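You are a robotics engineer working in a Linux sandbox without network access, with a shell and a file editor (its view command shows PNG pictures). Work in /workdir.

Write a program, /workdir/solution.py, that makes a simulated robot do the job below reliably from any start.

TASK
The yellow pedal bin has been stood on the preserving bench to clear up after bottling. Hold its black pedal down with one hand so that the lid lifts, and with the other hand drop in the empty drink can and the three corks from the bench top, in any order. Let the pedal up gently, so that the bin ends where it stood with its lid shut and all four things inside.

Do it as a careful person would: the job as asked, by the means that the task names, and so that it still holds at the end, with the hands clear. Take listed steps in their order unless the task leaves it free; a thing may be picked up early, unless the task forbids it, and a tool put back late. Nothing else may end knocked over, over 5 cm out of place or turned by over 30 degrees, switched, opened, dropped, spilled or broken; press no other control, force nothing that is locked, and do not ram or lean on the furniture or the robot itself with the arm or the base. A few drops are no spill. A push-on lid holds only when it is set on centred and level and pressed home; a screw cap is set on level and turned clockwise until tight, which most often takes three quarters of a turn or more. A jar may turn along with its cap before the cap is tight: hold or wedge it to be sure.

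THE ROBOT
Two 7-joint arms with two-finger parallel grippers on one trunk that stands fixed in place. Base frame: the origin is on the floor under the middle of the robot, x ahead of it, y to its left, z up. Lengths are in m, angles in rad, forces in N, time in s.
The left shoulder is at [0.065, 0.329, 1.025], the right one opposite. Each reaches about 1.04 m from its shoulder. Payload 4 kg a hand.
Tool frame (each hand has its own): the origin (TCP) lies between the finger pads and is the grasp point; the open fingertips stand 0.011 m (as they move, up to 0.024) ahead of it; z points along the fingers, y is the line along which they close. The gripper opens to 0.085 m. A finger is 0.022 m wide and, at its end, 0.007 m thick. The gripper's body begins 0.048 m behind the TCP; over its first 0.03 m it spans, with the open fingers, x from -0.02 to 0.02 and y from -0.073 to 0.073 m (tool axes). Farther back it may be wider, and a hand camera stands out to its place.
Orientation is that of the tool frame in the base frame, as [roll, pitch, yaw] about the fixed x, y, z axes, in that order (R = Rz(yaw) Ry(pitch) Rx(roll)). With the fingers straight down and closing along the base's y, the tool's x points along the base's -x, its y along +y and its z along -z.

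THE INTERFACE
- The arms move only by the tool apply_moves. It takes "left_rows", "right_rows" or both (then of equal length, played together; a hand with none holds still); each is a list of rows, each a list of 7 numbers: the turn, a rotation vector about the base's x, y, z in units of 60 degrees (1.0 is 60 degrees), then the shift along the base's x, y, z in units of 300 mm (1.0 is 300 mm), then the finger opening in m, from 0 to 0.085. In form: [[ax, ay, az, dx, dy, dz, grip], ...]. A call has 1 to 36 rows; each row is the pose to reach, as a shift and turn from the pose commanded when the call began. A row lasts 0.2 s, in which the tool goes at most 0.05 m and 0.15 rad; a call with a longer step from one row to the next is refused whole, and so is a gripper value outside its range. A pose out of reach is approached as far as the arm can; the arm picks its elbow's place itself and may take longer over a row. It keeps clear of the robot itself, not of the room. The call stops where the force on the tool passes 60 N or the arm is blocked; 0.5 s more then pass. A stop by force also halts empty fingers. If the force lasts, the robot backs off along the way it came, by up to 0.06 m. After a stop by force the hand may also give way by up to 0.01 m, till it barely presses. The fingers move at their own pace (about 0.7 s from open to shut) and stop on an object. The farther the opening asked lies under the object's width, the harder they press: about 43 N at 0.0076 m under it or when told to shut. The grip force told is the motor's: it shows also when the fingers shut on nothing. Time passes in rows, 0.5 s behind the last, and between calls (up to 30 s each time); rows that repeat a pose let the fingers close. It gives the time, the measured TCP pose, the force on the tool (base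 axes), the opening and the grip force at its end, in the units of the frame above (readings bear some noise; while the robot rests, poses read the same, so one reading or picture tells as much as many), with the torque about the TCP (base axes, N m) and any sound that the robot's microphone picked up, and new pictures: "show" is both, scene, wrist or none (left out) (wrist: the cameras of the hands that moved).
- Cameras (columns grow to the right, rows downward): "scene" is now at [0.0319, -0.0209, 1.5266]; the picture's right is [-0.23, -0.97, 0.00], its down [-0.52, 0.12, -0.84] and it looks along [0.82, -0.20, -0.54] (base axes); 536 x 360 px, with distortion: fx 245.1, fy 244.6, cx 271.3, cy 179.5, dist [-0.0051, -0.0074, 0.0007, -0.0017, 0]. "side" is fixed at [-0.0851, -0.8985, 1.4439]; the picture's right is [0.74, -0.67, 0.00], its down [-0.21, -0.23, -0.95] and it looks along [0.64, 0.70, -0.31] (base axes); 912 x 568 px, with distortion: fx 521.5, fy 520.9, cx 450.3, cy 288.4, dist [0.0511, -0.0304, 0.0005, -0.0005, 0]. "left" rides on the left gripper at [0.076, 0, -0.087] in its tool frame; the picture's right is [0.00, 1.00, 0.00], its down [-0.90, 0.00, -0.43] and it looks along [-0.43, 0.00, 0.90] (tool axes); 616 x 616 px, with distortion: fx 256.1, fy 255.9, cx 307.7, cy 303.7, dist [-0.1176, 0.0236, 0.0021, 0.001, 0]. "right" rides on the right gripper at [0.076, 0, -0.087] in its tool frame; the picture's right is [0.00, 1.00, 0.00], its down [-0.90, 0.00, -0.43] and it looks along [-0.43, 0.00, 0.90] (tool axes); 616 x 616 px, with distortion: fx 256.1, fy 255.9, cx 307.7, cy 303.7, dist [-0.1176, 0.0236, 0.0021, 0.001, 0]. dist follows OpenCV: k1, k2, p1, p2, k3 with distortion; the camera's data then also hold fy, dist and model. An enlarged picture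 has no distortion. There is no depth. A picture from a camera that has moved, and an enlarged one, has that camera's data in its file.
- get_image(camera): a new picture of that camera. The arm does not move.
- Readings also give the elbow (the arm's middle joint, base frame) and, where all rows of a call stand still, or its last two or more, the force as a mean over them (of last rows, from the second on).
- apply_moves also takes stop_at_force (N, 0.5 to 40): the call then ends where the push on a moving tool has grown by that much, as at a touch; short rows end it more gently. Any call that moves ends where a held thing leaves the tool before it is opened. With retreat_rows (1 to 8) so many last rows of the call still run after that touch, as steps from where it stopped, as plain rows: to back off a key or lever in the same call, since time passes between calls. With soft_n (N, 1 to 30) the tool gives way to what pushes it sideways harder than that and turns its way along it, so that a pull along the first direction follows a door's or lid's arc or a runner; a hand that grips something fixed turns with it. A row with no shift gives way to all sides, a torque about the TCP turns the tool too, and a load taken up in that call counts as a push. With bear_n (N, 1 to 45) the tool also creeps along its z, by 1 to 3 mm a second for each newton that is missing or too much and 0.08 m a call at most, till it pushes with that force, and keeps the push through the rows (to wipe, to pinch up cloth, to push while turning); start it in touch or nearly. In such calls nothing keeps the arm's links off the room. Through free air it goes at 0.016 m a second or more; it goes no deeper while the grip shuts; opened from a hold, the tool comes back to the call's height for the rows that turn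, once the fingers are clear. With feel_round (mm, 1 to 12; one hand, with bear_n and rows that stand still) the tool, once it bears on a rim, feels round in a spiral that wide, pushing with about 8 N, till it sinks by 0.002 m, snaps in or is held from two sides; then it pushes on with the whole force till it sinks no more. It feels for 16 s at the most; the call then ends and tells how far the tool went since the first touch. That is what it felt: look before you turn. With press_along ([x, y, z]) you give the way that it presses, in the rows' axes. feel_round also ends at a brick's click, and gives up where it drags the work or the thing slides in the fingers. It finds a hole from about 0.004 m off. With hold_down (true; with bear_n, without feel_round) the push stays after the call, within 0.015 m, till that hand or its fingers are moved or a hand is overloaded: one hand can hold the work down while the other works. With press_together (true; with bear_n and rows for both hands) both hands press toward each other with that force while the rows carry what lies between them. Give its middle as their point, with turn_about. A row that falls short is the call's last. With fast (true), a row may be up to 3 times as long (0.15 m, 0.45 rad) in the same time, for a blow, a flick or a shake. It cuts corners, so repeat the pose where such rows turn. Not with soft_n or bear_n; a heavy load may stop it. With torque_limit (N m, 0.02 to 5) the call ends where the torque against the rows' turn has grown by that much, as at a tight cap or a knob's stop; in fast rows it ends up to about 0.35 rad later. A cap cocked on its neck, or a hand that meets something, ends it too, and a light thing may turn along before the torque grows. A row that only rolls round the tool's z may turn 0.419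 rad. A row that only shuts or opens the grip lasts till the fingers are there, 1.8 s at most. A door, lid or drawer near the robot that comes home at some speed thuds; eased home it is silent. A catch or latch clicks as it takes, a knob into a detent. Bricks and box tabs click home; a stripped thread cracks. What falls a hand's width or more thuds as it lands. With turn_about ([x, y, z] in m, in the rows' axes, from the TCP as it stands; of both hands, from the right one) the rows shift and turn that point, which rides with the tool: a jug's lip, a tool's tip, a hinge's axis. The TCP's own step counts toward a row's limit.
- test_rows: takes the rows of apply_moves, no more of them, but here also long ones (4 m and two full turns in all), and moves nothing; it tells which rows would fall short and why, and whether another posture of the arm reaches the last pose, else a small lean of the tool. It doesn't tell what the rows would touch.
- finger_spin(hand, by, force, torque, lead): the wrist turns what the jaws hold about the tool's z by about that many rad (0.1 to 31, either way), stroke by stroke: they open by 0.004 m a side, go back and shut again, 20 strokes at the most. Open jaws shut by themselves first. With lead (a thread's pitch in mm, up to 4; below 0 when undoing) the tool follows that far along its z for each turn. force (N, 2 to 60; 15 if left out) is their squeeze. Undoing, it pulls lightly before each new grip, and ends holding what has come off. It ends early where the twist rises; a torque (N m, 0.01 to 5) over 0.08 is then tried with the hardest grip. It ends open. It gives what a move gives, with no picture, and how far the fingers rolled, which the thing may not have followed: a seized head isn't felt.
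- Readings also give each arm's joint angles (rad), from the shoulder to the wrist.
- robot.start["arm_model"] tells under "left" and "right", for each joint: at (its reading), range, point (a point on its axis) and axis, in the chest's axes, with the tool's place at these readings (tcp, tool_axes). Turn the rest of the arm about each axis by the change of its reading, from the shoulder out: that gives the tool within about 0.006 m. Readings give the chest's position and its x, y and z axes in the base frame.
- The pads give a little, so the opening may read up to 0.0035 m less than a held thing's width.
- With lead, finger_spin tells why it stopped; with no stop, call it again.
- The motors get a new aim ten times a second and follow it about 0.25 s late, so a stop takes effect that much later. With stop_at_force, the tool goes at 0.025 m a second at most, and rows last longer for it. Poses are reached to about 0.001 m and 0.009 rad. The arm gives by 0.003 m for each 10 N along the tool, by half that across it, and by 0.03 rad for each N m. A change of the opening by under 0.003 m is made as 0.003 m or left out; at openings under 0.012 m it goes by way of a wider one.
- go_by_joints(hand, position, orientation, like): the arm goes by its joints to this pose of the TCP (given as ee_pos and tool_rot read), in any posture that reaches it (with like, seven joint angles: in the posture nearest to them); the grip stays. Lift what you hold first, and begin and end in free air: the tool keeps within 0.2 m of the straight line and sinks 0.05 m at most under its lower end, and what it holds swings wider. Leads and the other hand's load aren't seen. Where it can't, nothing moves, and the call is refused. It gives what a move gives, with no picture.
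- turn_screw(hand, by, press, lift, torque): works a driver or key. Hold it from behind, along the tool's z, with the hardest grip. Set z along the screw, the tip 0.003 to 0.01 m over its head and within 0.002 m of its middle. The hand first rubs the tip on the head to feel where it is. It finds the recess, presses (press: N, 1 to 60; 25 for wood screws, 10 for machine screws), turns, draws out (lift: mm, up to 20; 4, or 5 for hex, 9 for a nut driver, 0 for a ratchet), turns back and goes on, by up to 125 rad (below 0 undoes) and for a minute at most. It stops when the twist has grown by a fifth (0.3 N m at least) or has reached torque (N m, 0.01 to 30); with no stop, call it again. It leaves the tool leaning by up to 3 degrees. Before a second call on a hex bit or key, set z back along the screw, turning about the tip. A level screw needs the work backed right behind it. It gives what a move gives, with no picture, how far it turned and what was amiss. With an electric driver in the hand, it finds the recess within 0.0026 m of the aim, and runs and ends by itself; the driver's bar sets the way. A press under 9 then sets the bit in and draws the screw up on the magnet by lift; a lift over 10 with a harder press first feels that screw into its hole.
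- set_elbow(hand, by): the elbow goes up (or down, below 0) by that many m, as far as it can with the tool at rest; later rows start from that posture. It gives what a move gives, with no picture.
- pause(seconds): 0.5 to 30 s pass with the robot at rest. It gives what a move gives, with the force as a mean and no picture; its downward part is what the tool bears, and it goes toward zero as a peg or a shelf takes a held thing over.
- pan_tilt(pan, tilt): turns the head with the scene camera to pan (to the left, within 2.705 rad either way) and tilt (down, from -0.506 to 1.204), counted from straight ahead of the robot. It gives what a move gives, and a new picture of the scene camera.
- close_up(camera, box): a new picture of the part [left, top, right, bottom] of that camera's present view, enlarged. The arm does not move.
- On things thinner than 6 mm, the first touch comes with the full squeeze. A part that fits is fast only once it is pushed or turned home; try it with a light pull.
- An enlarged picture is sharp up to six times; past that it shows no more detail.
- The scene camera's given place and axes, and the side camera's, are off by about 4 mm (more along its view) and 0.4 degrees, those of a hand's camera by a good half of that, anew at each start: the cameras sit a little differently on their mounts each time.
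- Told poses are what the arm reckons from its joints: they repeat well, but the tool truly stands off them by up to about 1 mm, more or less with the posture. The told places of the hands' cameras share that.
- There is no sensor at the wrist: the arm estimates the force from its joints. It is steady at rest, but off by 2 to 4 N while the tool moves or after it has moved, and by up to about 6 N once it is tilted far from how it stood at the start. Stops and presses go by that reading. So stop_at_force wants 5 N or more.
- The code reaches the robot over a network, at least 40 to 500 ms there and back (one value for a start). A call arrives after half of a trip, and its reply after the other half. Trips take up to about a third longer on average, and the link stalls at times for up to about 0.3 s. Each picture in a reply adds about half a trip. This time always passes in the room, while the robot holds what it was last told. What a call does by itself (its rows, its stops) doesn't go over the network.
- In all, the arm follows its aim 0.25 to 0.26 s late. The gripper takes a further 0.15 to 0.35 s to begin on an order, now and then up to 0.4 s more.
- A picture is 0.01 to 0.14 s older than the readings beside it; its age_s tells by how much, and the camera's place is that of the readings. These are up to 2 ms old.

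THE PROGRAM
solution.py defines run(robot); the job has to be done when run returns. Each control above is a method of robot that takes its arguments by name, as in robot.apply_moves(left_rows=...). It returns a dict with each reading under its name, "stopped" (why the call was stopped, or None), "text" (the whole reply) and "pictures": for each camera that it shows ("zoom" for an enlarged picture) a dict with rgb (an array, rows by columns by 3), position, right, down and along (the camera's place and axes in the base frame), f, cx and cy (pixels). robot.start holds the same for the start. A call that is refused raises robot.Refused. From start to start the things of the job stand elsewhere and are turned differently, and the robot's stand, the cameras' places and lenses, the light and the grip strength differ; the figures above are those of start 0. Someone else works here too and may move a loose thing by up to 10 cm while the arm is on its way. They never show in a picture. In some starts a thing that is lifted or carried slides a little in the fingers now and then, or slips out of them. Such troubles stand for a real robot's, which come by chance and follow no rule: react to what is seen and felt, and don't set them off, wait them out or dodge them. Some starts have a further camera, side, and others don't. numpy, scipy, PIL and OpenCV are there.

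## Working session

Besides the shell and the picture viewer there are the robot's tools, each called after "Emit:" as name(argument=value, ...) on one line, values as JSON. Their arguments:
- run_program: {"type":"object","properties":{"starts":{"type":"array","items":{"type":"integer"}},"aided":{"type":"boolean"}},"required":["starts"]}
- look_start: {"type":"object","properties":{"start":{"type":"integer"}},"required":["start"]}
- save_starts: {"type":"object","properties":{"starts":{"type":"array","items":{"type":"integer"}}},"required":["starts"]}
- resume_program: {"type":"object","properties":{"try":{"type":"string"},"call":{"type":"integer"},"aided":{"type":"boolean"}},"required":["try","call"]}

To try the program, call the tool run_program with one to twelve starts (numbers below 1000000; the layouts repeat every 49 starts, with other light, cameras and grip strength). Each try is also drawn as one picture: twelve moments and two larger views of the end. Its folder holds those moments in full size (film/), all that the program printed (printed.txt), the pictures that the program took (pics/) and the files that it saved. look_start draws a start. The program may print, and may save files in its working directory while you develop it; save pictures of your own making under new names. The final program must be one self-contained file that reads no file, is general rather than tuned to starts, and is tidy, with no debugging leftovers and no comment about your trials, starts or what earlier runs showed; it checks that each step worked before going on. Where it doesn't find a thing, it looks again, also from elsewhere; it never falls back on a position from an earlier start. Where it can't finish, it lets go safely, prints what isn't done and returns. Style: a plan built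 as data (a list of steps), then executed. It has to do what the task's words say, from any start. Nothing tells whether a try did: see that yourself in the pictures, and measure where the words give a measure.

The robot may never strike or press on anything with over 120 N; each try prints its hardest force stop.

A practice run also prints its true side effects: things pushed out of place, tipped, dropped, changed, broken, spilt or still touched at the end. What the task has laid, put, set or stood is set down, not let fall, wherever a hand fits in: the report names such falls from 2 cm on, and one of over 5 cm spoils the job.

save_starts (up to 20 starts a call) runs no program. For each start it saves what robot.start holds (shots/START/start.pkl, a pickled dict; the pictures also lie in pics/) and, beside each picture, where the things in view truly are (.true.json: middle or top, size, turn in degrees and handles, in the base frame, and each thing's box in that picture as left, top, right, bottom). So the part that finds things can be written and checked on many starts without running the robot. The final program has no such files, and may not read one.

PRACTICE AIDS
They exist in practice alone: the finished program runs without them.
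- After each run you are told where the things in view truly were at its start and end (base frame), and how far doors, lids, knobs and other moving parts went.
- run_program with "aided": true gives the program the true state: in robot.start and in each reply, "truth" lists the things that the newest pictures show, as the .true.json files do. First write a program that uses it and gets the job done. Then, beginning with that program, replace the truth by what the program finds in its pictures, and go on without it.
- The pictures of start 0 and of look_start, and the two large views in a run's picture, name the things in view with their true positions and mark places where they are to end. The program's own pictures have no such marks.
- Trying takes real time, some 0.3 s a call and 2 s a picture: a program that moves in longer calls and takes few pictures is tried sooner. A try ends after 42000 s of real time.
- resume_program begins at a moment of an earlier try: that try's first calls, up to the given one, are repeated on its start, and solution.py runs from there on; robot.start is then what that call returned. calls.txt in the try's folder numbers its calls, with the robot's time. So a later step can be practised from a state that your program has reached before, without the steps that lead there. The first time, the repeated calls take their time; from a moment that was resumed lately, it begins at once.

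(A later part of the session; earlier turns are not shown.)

Emit:
run_program(starts=[109,121,129,137,138,140,116,115,117,133,144,139], aided=true)

```text
start 109: the program ran to its end; ended at 562 s after 246 calls; force stops 0; side effects: none; picture: runs/024_start109/film.png
truly, at the start (base frame, m): empty lemonade can middle [0.589, -0.231, 0.917], turned -139.0 degrees; yellow recycling bin middle [0.912, 0.075, 1.032], turned -49.0 degrees; cork middle [0.596, 0.242, 0.881], turned 86.0 degrees; cork middle [0.468, 0.19, 0.881], turned 59.0 degrees; cork middle [0.635, 0.015, 0.881], turned -111.0 degrees; vinegar cruet middle [0.617, 0.36, 0.902], turned -90.0 degrees; lettuce middle [0.55, 0.6, 0.906], turned -90.0 degrees; vinegar crock tap middle [0.765, 0.38, 1.043], turned to 0.0 degrees (shut 0.0, open 90.0)
truly, at the end (base frame, m): empty lemonade can middle [0.901, 0.131, 0.917], turned -122.0 degrees; yellow recycling bin middle [0.91, 0.078, 1.032], turned -53.0 degrees; cork middle [0.827, 0.041, 0.896], turned 133.0 degrees; cork middle [0.815, 0.116, 0.905], turned 91.0 degrees; cork middle [0.852, -0.005, 0.896], turned 54.0 degrees; lettuce middle [0.55, 0.6, 0.906], turned -90.0 degrees
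truly, parts that move: vinegar crock tap turns from 0 (shut) to 90 (open) degrees: 0 at the start, 0 to 0 on the way, 0 at the end; yellow recycling bin lid turns from 0 (shut) to 94 (open) degrees: -0 at the start, -0 to 68.2 on the way, -0 at the end; yellow recycling bin pedal turns from 0 (shut) to 6 (open) degrees: -0 at the start, -0 to 6.5 on the way, -0 at the end; can crusher lever turns from 0 (shut) to 85 (open) degrees: 85 at the start, 85 to 85 on the way, 85 at the end; empty preserving jar lid turns from 0 (shut) to 115 (open) degrees: -0 at the start, -0 to -0 on the way, -0 at the end
Done.
real 1121 cpu 23 calls 246

start 121: the program ran to its end; ended at 586 s after 267 calls; force stops 0; side effects: none; picture: runs/024_start121/film.png
truly, at the start (base frame, m): empty lemonade can middle [0.508, -0.465, 0.917], turned 172.0 degrees; yellow recycling bin middle [0.92, -0.13, 1.032], turned -109.0 degrees; cork middle [0.485, -0.049, 0.881], turned 92.0 degrees; cork middle [0.508, 0.118, 0.881], turned 166.0 degrees; cork middle [0.632, 0.085, 0.881], turned -61.0 degrees; vinegar cruet middle [0.55, 0.208, 0.902], turned -90.0 degrees; lettuce middle [0.55, 0.6, 0.906], turned -90.0 degrees; vinegar crock tap middle [0.765, 0.38, 1.043], turned to 0.0 degrees (shut 0.0, open 90.0)
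truly, at the end (base frame, m): empty lemonade can middle [0.897, -0.144, 0.93], turned 169.0 degrees; yellow recycling bin middle [0.916, -0.13, 1.032], turned -113.0 degrees; cork middle [0.853, -0.2, 0.896], turned 146.0 degrees; cork middle [0.857, -0.163, 0.896], turned -124.0 degrees; cork middle [0.996, -0.086, 0.896], turned 121.0 degrees; lettuce middle [0.55, 0.6, 0.906], turned -90.0 degrees
truly, parts that move: vinegar crock tap turns from 0 (shut) to 90 (open) degrees: 0 at the start, 0 to 0 on the way, 0 at the end; yellow recycling bin pedal turns from 0 (shut) to 6 (open) degrees: -0 at the start, -0 to 6.5 on the way, -0 at the end; yellow recycling bin lid turns from 0 (shut) to 94 (open) degrees: -0 at the start, -0 to 68.2 on the way, -0 at the end; can crusher lever turns from 0 (shut) to 85 (open) degrees: 85 at the start, 85 to 85 on the way, 85 at the end; jar of mirabelles clip turns from 0 (shut) to 110 (open) degrees: -0 at the start, -0 to -0 on the way, -0 at the end; jar of ratatouille clip turns from 0 (shut) to 110 (open) degrees: -0 at the start, -0 to -0 on the way, -0 at the end; jar of stewed apple clip turns from 0 (shut) to 110 (open) degrees: -0 at the start, -0 to -0 on the way, -0 at the end; jar of stewed apple lid turns from 0 (shut) to 115 (open) degrees: -0 at the start, -0 to -0 on the way, -0 at the end
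a cork has slipped out of the fingers
Done.
real 1200 cpu 22 calls 267

start 129: the program ran to its end; ended at 564 s after 233 calls; force stops 0; side effects: none; picture: runs/024_start129/film.png
truly, at the start (base frame, m): empty lemonade can middle [0.547, -0.24, 0.917], turned -113.0 degrees; yellow recycling bin middle [0.917, -0.052, 1.032], turned -129.0 degrees; cork middle [0.584, 0.153, 0.881], turned 177.0 degrees; cork middle [0.467, 0.242, 0.881], turned 49.0 degrees; cork middle [0.551, 0.347, 0.881], turned -146.0 degrees; vinegar cruet middle [0.642, 0.41, 0.902], turned -90.0 degrees; vinegar crock tap middle [0.765, 0.43, 1.043], turned to 0.0 degrees (shut 0.0, open 90.0); lettuce middle [0.55, 0.65, 0.906], turned -90.0 degrees
truly, at the end (base frame, m): empty lemonade can middle [0.937, -0.049, 0.941], turned -104.0 degrees; yellow recycling bin middle [0.922, -0.055, 1.032], turned -126.0 degrees; cork middle [0.914, -0.006, 0.896], turned 124.0 degrees; cork middle [0.853, -0.115, 0.896], turned 121.0 degrees; cork middle [0.861, -0.05, 0.896], turned -128.0 degrees; lettuce middle [0.55, 0.65, 0.906], turned -90.0 degrees
truly, parts that move: vinegar crock tap turns from 0 (shut) to 90 (open) degrees: 0 at the start, 0 to 0 on the way, 0 at the end; yellow recycling bin pedal turns from 0 (shut) to 6 (open) degrees: -0 at the start, -0 to 6.5 on the way, -0 at the end; yellow recycling bin lid turns from 0 (shut) to 94 (open) degrees: -0 at the start, -0 to 68.2 on the way, -0 at the end; can crusher lever turns from 0 (shut) to 85 (open) degrees: 85 at the start, 85 to 85 on the way, 85 at the end; empty preserving jar lid turns from 0 (shut) to 115 (open) degrees: -0 at the start, -0 to -0 on the way, -0 at the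 end; jar of mirabelles clip turns from 0 (shut) to 110 (open) degrees: -0 at the start, -0 to -0 on the way, -0 at the end; jar of ratatouille clip turns from 0 (shut) to 110 (open) degrees: -0 at the start, -0 to -0 on the way, -0 at the end; jar of mirabelles lid turns from 0 (shut) to 115 (open) degrees: -0 at the start, -0 to -0 on the way, -0 at the end
Done.
real 1098 cpu 17 calls 233

start 137: the program ran to its end; ended at 698 s after 281 calls; force stops 0; side effects: none; picture: runs/024_start137/film.png
truly, at the start (base frame, m): empty lemonade can middle [0.531, -0.392, 0.917], turned -127.0 degrees; yellow recycling bin middle [0.905, -0.166, 1.032], turned -132.0 degrees; cork middle [0.541, 0.313, 0.881], turned 118.0 degrees; cork middle [0.537, 0.262, 0.881], turned -32.0 degrees; cork middle [0.817, 0.169, 0.881], turned 176.0 degrees; vinegar cruet middle [0.631, 0.36, 0.902], turned -90.0 degrees; lettuce middle [0.55, 0.6, 0.906], turned -90.0 degrees; vinegar crock tap middle [0.765, 0.38, 1.043], turned to 0.0 degrees (shut 0.0, open 90.0)
truly, at the end (base frame, m): empty lemonade can middle [0.93, -0.184, 0.917], turned 73.0 degrees; yellow recycling bin middle [0.904, -0.157, 1.032], turned -130.0 degrees; cork middle [0.878, -0.223, 0.896], turned -17.0 degrees; cork middle [1.006, -0.163, 0.896], turned 175.0 degrees; cork middle [0.891, -0.102, 0.896], turned 147.0 degrees; lettuce middle [0.55, 0.6, 0.906], turned -90.0 degrees
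truly, parts that move: vinegar crock tap turns from 0 (shut) to 90 (open) degrees: 0 at the start, 0 to 0 on the way, 0 at the end; yellow recycling bin pedal turns from 0 (shut) to 6 (open) degrees: -0 at the start, -0 to 6.5 on the way, -0 at the end; yellow recycling bin lid turns from 0 (shut) to 94 (open) degrees: -0 at the start, -0 to 68.2 on the way, -0 at the end; can crusher lever turns from 0 (shut) to 85 (open) degrees: 85 at the start, 85 to 85 on the way, 85 at the end; empty preserving jar lid turns from 0 (shut) to 115 (open) degrees: -0 at the start, -0 to -0 on the way, -0 at the end; jar of mirabelles clip turns from 0 (shut) to 110 (open) degrees: -0 at the start, -0 to -0 on the way, -0 at the end; jar of mirabelles lid turns from 0 (shut) to 115 (open) degrees: -0 at the start, -0 to -0 on the way, -0 at the end; empty preserving jar lid turns from 0 (shut) to 115 (open) degrees: -0 at the start, -0 to -0 on the way, -0 at the end
Done.
real 1388 cpu 36 calls 281

start 138: the program ran to its end; ended at 645 s after 258 calls; force stops 0; side effects: none; picture: runs/024_start138/film.png
truly, at the start (base frame, m): empty lemonade can middle [0.543, -0.285, 0.917], turned -146.0 degrees; yellow recycling bin middle [0.919, -0.094, 1.032], turned -11.0 degrees; cork middle [0.466, 0.292, 0.881], turned -73.0 degrees; cork middle [0.557, 0.22, 0.881], turned 173.0 degrees; cork middle [0.706, 0.256, 0.881], turned 153.0 degrees; vinegar cruet middle [0.55, 0.461, 0.902], turned -90.0 degrees; lettuce middle [0.55, 0.6, 0.906], turned -90.0 degrees; vinegar crock tap middle [0.765, 0.38, 1.043], turned to 0.0 degrees (shut 0.0, open 90.0)
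truly, at the end (base frame, m): empty lemonade can middle [0.88, -0.107, 0.917], turned -107.0 degrees; yellow recycling bin middle [0.918, -0.09, 1.032], turned -13.0 degrees; cork middle [0.99, -0.147, 0.896], turned -61.0 degrees; cork middle [0.824, -0.05, 0.896], turned -24.0 degrees; cork middle [0.86, -0.156, 0.905], turned 26.0 degrees; lettuce middle [0.55, 0.6, 0.906], turned -90.0 degrees; vinegar cruet middle [0.55, 0.461, 0.902], turned -90.0 degrees
truly, parts that move: vinegar crock tap turns from 0 (shut) to 90 (open) degrees: 0 at the start, 0 to 0 on the way, 0 at the end; empty preserving jar lid turns from 0 (shut) to 115 (open) degrees: -0 at the start, -0 to -0 on the way, -0 at the end; yellow recycling bin lid turns from 0 (shut) to 94 (open) degrees: -0 at the start, -0 to 68.2 on the way, -0 at the end; yellow recycling bin pedal turns from 0 (shut) to 6 (open) degrees: -0 at the start, -0 to 6.5 on the way, -0 at the end; can crusher lever turns from 0 (shut) to 85 (open) degrees: 85 at the start, 85 to 85 on the way, 85 at the end; empty preserving jar lid turns from 0 (shut) to 115 (open) degrees: -0 at the start, -0 to -0 on the way, -0 at the end; empty preserving jar lid turns from 0 (shut) to 115 (open) degrees: -0 at the start, -0 to -0 on the way, -0 at the end; jar of stewed apple clip turns from 0 (shut) to 110 (open) degrees: -0 at the start, -0 to -0 on the way, -0 at the end
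Done.
real 1298 cpu 16 calls 258

start 140: the program ran to its end; ended at 496 s after 244 calls; force stops 0; side effects: none; picture: runs/024_start140/film.png
truly, at the start (base frame, m): empty lemonade can middle [0.483, -0.357, 0.917], turned -1.0 degrees; yellow recycling bin middle [0.916, -0.078, 1.032], turned 34.0 degrees; cork middle [0.512, 0.094, 0.881], turned -58.0 degrees; cork middle [0.588, 0.153, 0.881], turned 129.0 degrees; cork middle [0.484, 0.011, 0.881], turned -104.0 degrees; vinegar cruet middle [0.55, 0.214, 0.902], turned -90.0 degrees; lettuce middle [0.55, 0.6, 0.906], turned -90.0 degrees; vinegar crock tap middle [0.765, 0.38, 1.043], turned to 0.0 degrees (shut 0.0, open 90.0)
truly, at the end (base frame, m): empty lemonade can middle [0.868, -0.113, 0.917], turned -131.0 degrees; yellow recycling bin middle [0.912, -0.076, 1.032], turned 37.0 degrees; cork middle [0.852, -0.159, 0.905], turned -21.0 degrees; cork middle [0.981, -0.014, 0.896], turned -42.0 degrees; cork middle [0.986, -0.133, 0.896], turned 101.0 degrees; lettuce middle [0.55, 0.6, 0.906], turned -90.0 degrees
truly, parts that move: vinegar crock tap turns from 0 (shut) to 90 (open) degrees: 0 at the start, 0 to 0 on the way, 0 at the end; empty preserving jar lid turns from 0 (shut) to 115 (open) degrees: -0 at the start, -0 to -0 on the way, -0 at the end; yellow recycling bin lid turns from 0 (shut) to 94 (open) degrees: -0 at the start, -0 to 68.2 on the way, -0 at the end; yellow recycling bin pedal turns from 0 (shut) to 6 (open) degrees: -0 at the start, -0 to 6.5 on the way, 0 at the end; can crusher lever turns from 0 (shut) to 85 (open) degrees: 85 at the start, 85 to 85 on the way, 85 at the end; jar of stewed apple clip turns from 0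 (shut) to 110 (open) degrees: -0 at the start, -0 to -0 on the way, -0 at the end
Done.
real 1045 cpu 18 calls 244

start 116: the program ran to its end; ended at 1732 s after 973 calls; force stops 0; side effects: cork on the floor; picture: runs/024_start116/film.png
truly, at the start (base frame, m): empty lemonade can middle [0.501, -0.303, 0.917], turned -174.0 degrees; yellow recycling bin middle [0.818, -0.006, 1.032], turned 156.0 degrees; cork middle [0.597, -0.087, 0.881], turned -21.0 degrees; cork middle [0.474, 0.104, 0.881], turned 76.0 degrees; cork middle [0.652, 0.346, 0.881], turned 123.0 degrees; vinegar cruet middle [0.55, 0.314, 0.902], turned -90.0 degrees; vinegar crock tap middle [0.765, 0.43, 1.043], turned to 0.0 degrees (shut 0.0, open 90.0); lettuce middle [0.55, 0.65, 0.906], turned -90.0 degrees
truly, at the end (base frame, m): empty lemonade can middle [0.616, -0.205, 0.893], turned 169.0 degrees; yellow recycling bin middle [0.819, -0.006, 1.032], turned 155.0 degrees; cork middle [0.278, 0.001, 0.021], turned 78.0 degrees; cork middle [0.064, -0.151, 0.058], turned 125.0 degrees; cork middle [0.646, 0.188, 0.872], turned 121.0 degrees; lettuce middle [0.55, 0.65, 0.906], turned -90.0 degrees
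truly, parts that move: vinegar crock tap turns from 0 (shut) to 90 (open) degrees: 0 at the start, 0 to 0 on the way, 0 at the end; empty preserving jar lid turns from 0 (shut) to 115 (open) degrees: -0 at the start, -0 to -0 on the way, -0 at the end; yellow recycling bin pedal turns from 0 (shut) to 6 (open) degrees: -0 at the start, -0 to 6.5 on the way, -0 at the end; empty preserving jar clip turns from 0 (shut) to 110 (open) degrees: -0 at the start, -0 to -0 on the way, -0 at the end; empty preserving jar lid turns from 0 (shut) to 115 (open) degrees: -0 at the start, -0 to -0 on the way, -0 at the end; empty preserving jar lid turns from 0 (shut) to 115 (open) degrees: -0 at the start, -0 to -0 on the way, -0 at the end; yellow recycling bin lid turns from 0 (shut) to 94 (open) degrees: -0 at the start, -0 to 68.2 on the way, -0 at the end; jar of mirabelles clip turns from 0 (shut) to 110 (open) degrees: -0 at the start, -0 to -0 on the way, -0 at the end
a cork has slipped out of the fingers
a cork is left for later: a cork is not to be seen
drop_in: the lid has come down
a cork has slipped out of the fingers
a cork is left for later: a cork is not to be seen
a cork has slipped out of the fingers
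drop_in: the lid has come down
a can has slipped out of the fingers
drop_in: the lid has come down
drop_in: the lid has come down
put_back: a cork has slipped out of the fingers
a cork has slipped out of the fingers
drop_in: the lid has come down
drop_in: the lid has come down
Not done: 1 can(s) not known to be in the bin; Not done: 3 cork(s) not known to be in the bin
real 3914 cpu 58 calls 973

start 115: the program ran to its end; ended at 475 s after 228 calls; force stops 0; side effects: none; picture: runs/024_start115/film.png
truly, at the start (base frame, m): empty lemonade can middle [0.535, -0.476, 0.917], turned -50.0 degrees; yellow recycling bin middle [0.696, -0.093, 1.032], turned 167.0 degrees; cork middle [0.554, 0.228, 0.881], turned 117.0 degrees; cork middle [0.483, 0.152, 0.881], turned -111.0 degrees; cork middle [0.739, 0.248, 0.881], turned 37.0 degrees; vinegar cruet middle [0.55, 0.303, 0.902], turned -90.0 degrees; lettuce middle [0.55, 0.6, 0.906], turned -90.0 degrees; vinegar crock tap middle [0.765, 0.38, 1.043], turned to 0.0 degrees (shut 0.0, open 90.0); yellow recycling bin lid middle [0.696, -0.092, 1.223], turned to -0.0 degrees (shut 0.0, open 94.0)
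truly, at the end (base frame, m): empty lemonade can middle [0.638, -0.129, 0.917], turned 32.0 degrees; yellow recycling bin middle [0.696, -0.093, 1.032], turned 167.0 degrees; cork middle [0.659, -0.003, 0.896], turned 93.0 degrees; cork middle [0.736, -0.149, 0.896], turned -68.0 degrees; cork middle [0.661, -0.053, 0.896], turned 87.0 degrees; lettuce middle [0.55, 0.6, 0.906], turned -90.0 degrees
truly, parts that move: vinegar crock tap turns from 0 (shut) to 90 (open) degrees: 0 at the start, 0 to 0 on the way, 0 at the end; yellow recycling bin lid turns from 0 (shut) to 94 (open) degrees: -0 at the start, -0 to 68.2 on the way, -0 at the end; empty preserving jar lid turns from 0 (shut) to 115 (open) degrees: -0 at the start, -0 to -0 on the way, -0 at the end; yellow recycling bin pedal turns from 0 (shut) to 6 (open) degrees: -0 at the start, -0 to 6.5 on the way, -0 at the end; empty preserving jar clip turns from 0 (shut) to 110 (open) degrees: -0 at the start, -0 to -0 on the way, -0 at the end; jar of mirabelles clip turns from 0 (shut) to 110 (open) degrees: -0 at the start, -0 to -0 on the way, -0 at the end
a cork has slipped out of the fingers
a cork has slipped out of the fingers
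a cork has slipped out of the fingers
a cork has slipped out of the fingers
Done.
real 996 cpu 19 calls 228

start 117: the program ran to its end; ended at 369 s after 162 calls; force stops 0; side effects: none; picture: runs/024_start117/film.png
truly, at the start (base frame, m): empty lemonade can middle [0.555, -0.235, 0.917], turned 51.0 degrees; yellow recycling bin middle [0.705, -0.013, 1.032], turned 2.0 degrees; cork middle [0.603, 0.299, 0.881], turned 124.0 degrees; cork middle [0.602, 0.156, 0.881], turned -74.0 degrees; cork middle [0.853, 0.265, 0.881], turned -9.0 degrees; vinegar cruet middle [0.55, 0.416, 0.902], turned -90.0 degrees; lettuce middle [0.55, 0.6, 0.906], turned -90.0 degrees; vinegar crock tap middle [0.765, 0.38, 1.043], turned to 0.0 degrees (shut 0.0, open 90.0); yellow recycling bin pedal middle [0.709, -0.163, 0.899], turned to -0.0 degrees (shut 0.0, open 6.0)
truly, at the end (base frame, m): empty lemonade can middle [0.655, -0.007, 0.917], turned 104.0 degrees; yellow recycling bin middle [0.705, -0.013, 1.032], turned 2.0 degrees; cork middle [0.765, -0.07, 0.896], turned 70.0 degrees; cork middle [0.666, -0.058, 0.896], turned 137.0 degrees; cork middle [0.698, -0.097, 0.896], turned -67.0 degrees; lettuce middle [0.55, 0.6, 0.906], turned -90.0 degrees; vinegar cruet middle [0.55, 0.416, 0.902], turned -90.0 degrees
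truly, parts that move: vinegar crock tap turns from 0 (shut) to 90 (open) degrees: 0 at the start, 0 to 0 on the way, 0 at the end; yellow recycling bin pedal turns from 0 (shut) to 6 (open) degrees: -0 at the start, -0 to 6.5 on the way, -0 at the end; yellow recycling bin lid turns from 0 (shut) to 94 (open) degrees: -0 at the start, -0 to 68.2 on the way, -0 at the end; can crusher lever turns from 0 (shut) to 85 (open) degrees: 85 at the start, 85 to 85 on the way, 85 at the end; jar of mirabelles clip turns from 0 (shut) to 110 (open) degrees: -0 at the start, -0 to -0 on the way, -0 at the end; jar of ratatouille clip turns from 0 (shut) to 110 (open) degrees: -0 at the start, -0 to -0 on the way, -0 at the end; empty preserving jar lid turns from 0 (shut) to 115 (open) degrees: -0 at the start, -0 to -0 on the way, -0 at the end
Done.
real 812 cpu 18 calls 162

start 133: the program ran to its end; ended at 615 s after 345 calls; force stops 0; side effects: none; picture: runs/024_start133/film.png
truly, at the start (base frame, m): empty lemonade can middle [0.495, -0.287, 0.917], turned -41.0 degrees; yellow recycling bin middle [0.9, -0.074, 1.032], turned -159.0 degrees; cork middle [0.587, 0.214, 0.881], turned -36.0 degrees; cork middle [0.462, 0.493, 0.881], turned 149.0 degrees; cork middle [0.774, 0.124, 0.881], turned -99.0 degrees; vinegar cruet middle [0.55, 0.413, 0.902], turned -90.0 degrees; lettuce middle [0.55, 0.6, 0.906], turned -90.0 degrees; vinegar crock tap middle [0.765, 0.38, 1.043], turned to 0.0 degrees (shut 0.0, open 90.0)
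truly, at the end (base frame, m): empty lemonade can middle [0.919, -0.025, 0.917], turned 150.0 degrees; yellow recycling bin middle [0.895, -0.07, 1.032], turned -156.0 degrees; cork middle [0.885, -0.161, 0.905], turned 8.0 degrees; cork middle [0.9, -0.143, 0.896], turned -127.0 degrees; cork middle [0.897, -0.172, 0.946], turned -160.0 degrees; lettuce middle [0.55, 0.6, 0.906], turned -90.0 degrees; vinegar cruet middle [0.55, 0.413, 0.902], turned -90.0 degrees
truly, parts that move: vinegar crock tap turns from 0 (shut) to 90 (open) degrees: 0 at the start, 0 to 0 on the way, 0 at the end; yellow recycling bin pedal turns from 0 (shut) to 6 (open) degrees: -0 at the start, -0 to 6.5 on the way, -0 at the end; empty preserving jar lid turns from 0 (shut) to 115 (open) degrees: -0 at the start, -0 to -0 on the way, -0 at the end; yellow recycling bin lid turns from 0 (shut) to 94 (open) degrees: -0 at the start, -0 to 68.2 on the way, -0 at the end; can crusher lever turns from 0 (shut) to 85 (open) degrees: 85 at the start, 85 to 85 on the way, 85 at the end; jar of mirabelles clip turns from 0 (shut) to 110 (open) degrees: -0 at the start, -0 to -0 on the way, -0 at the end; jar of stewed apple clip turns from 0 (shut) to 110 (open) degrees: -0 at the start, -0 to -0 on the way, -0 at the end; empty preserving jar lid turns from 0 (shut) to 115 (open) degrees: -0 at the start, -0 to -0 on the way, -0 at the end
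Done.
real 1253 cpu 23 calls 345

start 144: the program ran to its end; ended at 700 s after 299 calls; force stops 0; side effects: none; picture: runs/024_start144/film.png
truly, at the start (base frame, m): empty lemonade can middle [0.613, -0.167, 0.917], turned -168.0 degrees; yellow recycling bin middle [0.951, 0.044, 1.032], turned -102.0 degrees; cork middle [0.535, 0.038, 0.881], turned -18.0 degrees; cork middle [0.664, 0.279, 0.881], turned -66.0 degrees; cork middle [0.54, 0.119, 0.881], turned 57.0 degrees; vinegar cruet middle [0.6, 0.27, 0.902], turned -90.0 degrees; lettuce middle [0.6, 0.6, 0.906], turned -90.0 degrees
truly, at the end (base frame, m): empty lemonade can middle [0.89, 0.045, 0.917], turned 24.0 degrees; yellow recycling bin middle [0.947, 0.044, 1.032], turned -102.0 degrees; cork middle [1.042, 0.029, 0.896], turned -23.0 degrees; cork middle [1.024, 0.075, 0.896], turned 133.0 degrees; cork middle [0.964, -0.048, 0.896], turned 158.0 degrees
truly, parts that move: vinegar crock tap turns from 0 (shut) to 90 (open) degrees: 0 at the start, 0 to 0 on the way, 0 at the end; empty preserving jar lid turns from 0 (shut) to 115 (open) degrees: -0 at the start, -0 to -0 on the way, -0 at the end; yellow recycling bin pedal turns from 0 (shut) to 6 (open) degrees: -0 at the start, -0 to 6.5 on the way, -0 at the end; yellow recycling bin lid turns from 0 (shut) to 94 (open) degrees: -0 at the start, -0 to 68.2 on the way, -0 at the end; can crusher lever turns from 0 (shut) to 85 (open) degrees: 85 at the start, 85 to 85 on the way, 85 at the end; jar of mirabelles clip turns from 0 (shut) to 110 (open) degrees: -0 at the start, -0 to -0 on the way, -0 at the end; jar of cherries clip turns from 0 (shut) to 110 (open) degrees: -0 at the start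, -0 to -0 on the way, -0 at the end; jar of mirabelles lid turns from 0 (shut) to 115 (open) degrees: -0 at the start, -0 to -0 on the way, -0 at the end
Done.
real 1380 cpu 36 calls 299

start 139: the program ran to its end; ended at 337 s after 138 calls; force stops 0; side effects: none; picture: runs/024_start139/film.png
truly, at the start (base frame, m): empty lemonade can middle [0.586, -0.082, 0.917], turned -164.0 degrees; yellow recycling bin middle [0.89, 0.049, 1.032], turned -134.0 degrees; cork middle [0.532, 0.033, 0.881], turned -17.0 degrees; cork middle [0.557, 0.212, 0.881], turned 126.0 degrees; cork middle [0.684, 0.01, 0.881], turned 172.0 degrees; vinegar cruet middle [0.614, 0.36, 0.902], turned -90.0 degrees; lettuce middle [0.55, 0.6, 0.906], turned -90.0 degrees; vinegar crock tap middle [0.765, 0.38, 1.043], turned to 0.0 degrees (shut 0.0, open 90.0)
truly, at the end (base frame, m): empty lemonade can middle [0.845, 0.027, 0.917], turned 106.0 degrees; yellow recycling bin middle [0.89, 0.049, 1.032], turned -134.0 degrees; cork middle [0.801, 0.067, 0.896], turned 116.0 degrees; cork middle [0.976, 0.001, 0.896], turned 161.0 degrees; cork middle [0.874, 0.121, 0.896], turned 160.0 degrees; lettuce middle [0.55, 0.6, 0.906], turned -90.0 degrees
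truly, parts that move: vinegar crock tap turns from 0 (shut) to 90 (open) degrees: 0 at the start, 0 to 0 on the way, 0 at the end; yellow recycling bin pedal turns from 0 (shut) to 6 (open) degrees: -0 at the start, -0 to 6.5 on the way, -0 at the end; empty preserving jar lid turns from 0 (shut) to 115 (open) degrees: -0 at the start, -0 to -0 on the way, -0 at the end; yellow recycling bin lid turns from 0 (shut) to 94 (open) degrees: -0 at the start, -0 to 68.2 on the way, -0 at the end; can crusher lever turns from 0 (shut) to 85 (open) degrees: 85 at the start, 85 to 85 on the way, 85 at the end
Done.
real 703 cpu 8 calls 138
```

```bash
cd /workdir; cat dev/logs.py dev/show.py; grep -v '^ease\|^press\|^cruet\|^crock\|^squeeze\|^arc' runs/024_start116/trace.txt | cut -c1-260 | head -120
```

```text
from data import *
def calls(d):
    start,log=pickle.load(open(f'/workdir/runs/{d}/log.pkl','rb')); return start,log
class B(S.Body):
    def __init__(s,start):
        s.state=dict(start); s.arms={h:S.Arm(start,h) for h in S.SIDES}
def views(d):
    """yields (call number, kind, view) for the surveys and hand pictures of a run"""
    start,log=calls(d); b=B(start)
    for i,(n,k,o) in enumerate(log):
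        if isinstance(o,str): continue
        b.state.update(o)
        if n=='pan_tilt':
            z=[]
            for n2,k2,o2 in log[i+1:]:
                if n2!='close_up': break
                z.append(o2['pictures']['zoom'])
            p=o['pictures']['scene']; balls=b.all_balls()
            yield i+1,('survey' if len(z)==6 else 'bin' if z else 'plain'),(lambda p=p,z=z,balls=balls:S.View(S.mosaic(p,z) if z else p,balls))
        if n=='get_image':
            p=o['pictures'][k['camera']]; balls=b.all_balls()
            bes=np.linalg.norm(balls[:,:3]-p['position'],axis=1)<balls[:,3]+.03
            yield i+1,k['camera'],(lambda p=p,balls=balls[~bes]:S.View(p,balls,on_hand=True))
def room_from(v):
    b=S.find_bin([v]); be=S.find_bench(v,b); r=S.Room(b,be); r.crock=S.find_crock([v],r,.05); r.crusher=S.find_crusher(v,r); return r
def draw(v,room,things):
    o=v.rgb.copy(); be=room.bench
    for so in room.crock+room.crusher+room.clutter+room.cruet+room.bin.solids(): cv2.polylines(o,[np.int32(v.hull(so.corners()))],True,(0,255,255),1)
    for t in things: cv2.polylines(o,[np.int32(v.hull(t.solid().corners()))],True,(255,0,0),2)
    return o
from logs import *
d=sys.argv[1]; a,b=int(sys.argv[2]),int(sys.argv[3]); sides=sys.argv[4:] or S.SIDES
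start,log=calls(d)
from scipy.spatial.transform import Rotation as R
def ang(o,h):
    M=R.from_euler('xyz',o[h+'_tool_rot']).as_matrix(); z=M[:,2]
    return round(float(S.heading_of(z))),round(float(np.degrees(-np.arcsin(z[2]))))
for i,(n,k,o) in enumerate(log,1):
    if a<=i<=b:
        if isinstance(o,str): print(i,n,'REFUSED',o[:100]); continue
        s=f'{i} {n[:9]} t={o.get("time")}'
        if n=='apply_moves':
            for h in sides:
                if h+'_rows' in k:
                    r=np.array(k[h+'_rows']); s+=f' {h[0]} n={len(r)} d={(r[-1,3:6]*.3).round(3)} g={r[-1,6]:.3f} -> {np.round(o[h+"_ee_pos"],3)} {ang(o,h)} F={np.round(o[h+"_wrist_force"],0)} gap={o[h+"_finger_gap"]:.4f} gf={o[h+"_grip_force"]:.0f}'
                    if 'J' in sys.argv[0:1] or len(sys.argv)>4: s+=f' J={np.round(o[h+"_joint angles"],2)}'
            if o.get('stopped'): s+=' STOP '+o['stopped'][:70]
            if o.get('heard'): s+=' heard '+str(o['heard'])
        else: s+=' '+str({kk:(np.round(v,2) if not isinstance(v,str) else v) for kk,v in k.items()})[:90]
        print(s)
step get_ready [] 0.0
step survey [] 16.7
Approach(turn=np.float64(0.0), shift=array([-0.,  0.]), pedal_hand='left', cost=np.float64(5.767006489604831), moves=[('left', Thing(kind='cork', xy=array([0.649, 0.349]), lying=None, rough=True), array([0.6  , 0.161]))], things=[Thing(kind='cork', xy=array([0
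step move_over ['left', Thing(kind='cork', xy=array([0.649, 0.349]), lying=None, rough=True), array([0.6  , 0.161])] 18.4
head error [ 0.005 -0.002]
head error [ 0.    -0.002]
step press_pedal ['left'] 52.1
   [ 45 apply_moves 75.1 None ['heard: click'] ]
step drop_in ['right', Thing(kind='cork', xy=array([0.478, 0.102]), lying=None, rough=True)] 78.5
head error [-0.006 -0.001]
   [ 59 go_by_joints 102.9 stopped (right hand): the held thing left the tool; the commanded pose is now the measured one ['heard: thud'] ]
   [ 60 apply_moves 104.0 None ['heard: thud'] ]
again 0.000500000000000056 0.5
again 0.0007000000000000339 3.9
step drop_in ['right', Thing(kind='can', xy=array([ 0.502, -0.305]), lying=None, rough=True)] 123.3
head error [-0.003  0.001]
again 9.999999999998899e-05 6.6
step put_back [] 159.1
step park [] 179.1
step ease_pedal_up [] 183.8
step park [] 254.7
step check_lid_shut [] 264.9
step survey [] 266.0
head error [ 0.006 -0.001]
head error [ 0. -0.]
head error [-0.007  0.002]
Approach(turn=np.float64(0.0), shift=array([-0.,  0.]), pedal_hand='left', cost=np.float64(3.4547229297582183), moves=[], things=[Thing(kind='cork', xy=array([ 0.598, -0.087]), lying=None, rough=False), Thing(kind='cork', xy=array([0.598, 0.158]), lying=None, 
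step press_pedal ['left'] 346.8
   [ 215 apply_moves 373.5 None ['heard: click'] ]
step drop_in ['right', Thing(kind='cork', xy=array([ 0.598, -0.087]), lying=None, rough=False)] 376.9
   [ 229 go_by_joints 398.1 stopped (right hand): the held thing left the tool; the commanded pose is now the measured one ['heard: thud, thud'] ]
   [ 230 apply_moves 399.2 None ['heard: thud, thud'] ]
again 0.0006000000000000449 1.9
again 0.0009000000000000119 5.7
step drop_in ['right', Thing(kind='cork', xy=array([0.592, 0.162]), lying=None, rough=True)] 415.3
head error [ 0.005 -0.002]
   [ 254 apply_moves 433.8 stopped in row 5 (right hand): the held thing left the tool; the commanded pose is now the measured one [] ]
again 0.0007000000000000339 2.3
again 0.0009000000000000119 5.8
step put_back [] 460.3
step park [] 477.8
step ease_pedal_up [] 486.4
step park [] 548.1
step check_lid_shut [] 558.3
step survey [] 559.3
head error [0.002 0.001]
head error [-0.007  0.002]
Approach(turn=np.float64(0.0), shift=array([-0.,  0.]), pedal_hand='left', cost=np.float64(3.122178378364522), moves=[], things=[Thing(kind='can', xy=array([ 0.498, -0.304]), lying=None, rough=False), Thing(kind='cork', xy=array([0.596, 0.154]), lying=None, ro
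step press_pedal ['left'] 641.3
   [ 390 apply_moves 668.3 None ['heard: click'] ]
step drop_in ['right', Thing(kind='can', xy=array([ 0.498, -0.304]), lying=None, rough=False)] 671.6
   [ 403 go_by_joints 692.2 stopped (right hand): the held thing left the tool; the commanded pose is now the measured one ['heard: thud'] ]
again 0.0010000000000000009 2.6
again 0.0006000000000000449 4.4
again 0.0 7.3
step put_back [] 747.8
step park [] 771.6
step ease_pedal_up [] 779.4
step park [] 850.6
step check_lid_shut [] 861.6
step survey [] 862.6
head error [ 0.006 -0.002]
Approach(turn=np.float64(0.0), shift=array([-0.,  0.]), pedal_hand='left', cost=np.float64(3.57441817778888), moves=[], things=[Thing(kind='cork', xy=array([0.596, 0.154]), lying=None, rough=False), Thing(kind='can', xy=array([ 0.615, -0.191]), lying=np.float6
step press_pedal ['left'] 947.5
   [ 557 apply_moves 973.8 None ['heard: click'] ]
step drop_in ['right', Thing(kind='cork', xy=array([0.596, 0.154]), lying=None, rough=False)] 977.1
step put_back [] 1005.9
   [ 578 go_by_joints 1012.6 stopped (right hand): the held thing left the tool; the commanded pose is now the measured one ['heard: thud'] ]
again 0.000500000000000056 1.8
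again 0.00040000000000006697 5.9
step park [] 1014.9
step ease_pedal_up [] 1023.4
step park [] 1092.8
step check_lid_shut [] 1103.0
step survey [] 1104.1
Approach(turn=np.float64(0.0), shift=array([-0.,  0.]), pedal_hand='left', cost=np.float64(3.518665784831094), moves=[], things=[Thing(kind='cork', xy=array([0.582, 0.17 ]), lying=np.float64(29.528509242893698), rough=False), Thing(kind='can', xy=array([ 0.611
step press_pedal ['left'] 1187.8
   [ 691 apply_moves 1214.5 None ['heard: click'] ]
step drop_in ['right', Thing(kind='cork', xy=array([0.582, 0.17 ]), lying=np.float64(29.528509242893698), rough=False)] 1217.8
   [ 705 go_by_joints 1239.6 stopped (right hand): the held thing left the tool; the commanded pose is now the measured one [] ]
again 0.000500000000000056 3.2
again 0.00039999999999995595 5.9
again 0.00029999999999996696 9.2
step put_back [] 1268.5
   [ 728 apply_moves 1279.5 stopped in row 2 (right hand): the force on the tool changed by as much as was asked; the commanded pose now lies on the row's line, as far along as the tool got [] ]
again 0.0007000000000000339 2.3
again 0.0008000000000000229 5.9
again -0.00029999999999996696 8.3
step park [] 1286.9
step ease_pedal_up [] 1295.5
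step park [] 1366.6
step check_lid_shut [] 1377.6
step survey [] 1378.7
Approach(turn=np.float64(0.0), shift=array([-0.,  0.]), pedal_hand='left', cost=np.float64(3.998843116387181), moves=[], things=[Thing(kind='can', xy=array([ 0.611, -0.198]), lying=np.float64(86.58255467505084), rough=False), Thing(kind='cork', xy=array([0.645
step press_pedal ['left'] 1466.0
   [ 846 apply_moves 1492.4 None ['heard: click'] ]
step drop_in ['right', Thing(kind='can', xy=array([ 0.611, -0.198]), lying=np.float64(86.58255467505084), rough=False)] 1495.8
step put_back [] 1530.9
   [ 874 apply_moves 1552.0 stopped in row 2 (right hand): the force on the tool changed by as much as was asked; the commanded pose now lies on the row's line, as far along as the tool got [] ]
again 0.00040000000000006697 2.9
again 0.000500000000000056 6.4
step park [] 1558.0
step ease_pedal_up [] 1565.5
step park [] 1634.9
step check_lid_shut [] 1645.8
step survey [] 1646.8
step restore_bin [] 1732.0
step park [] 1732.0
```

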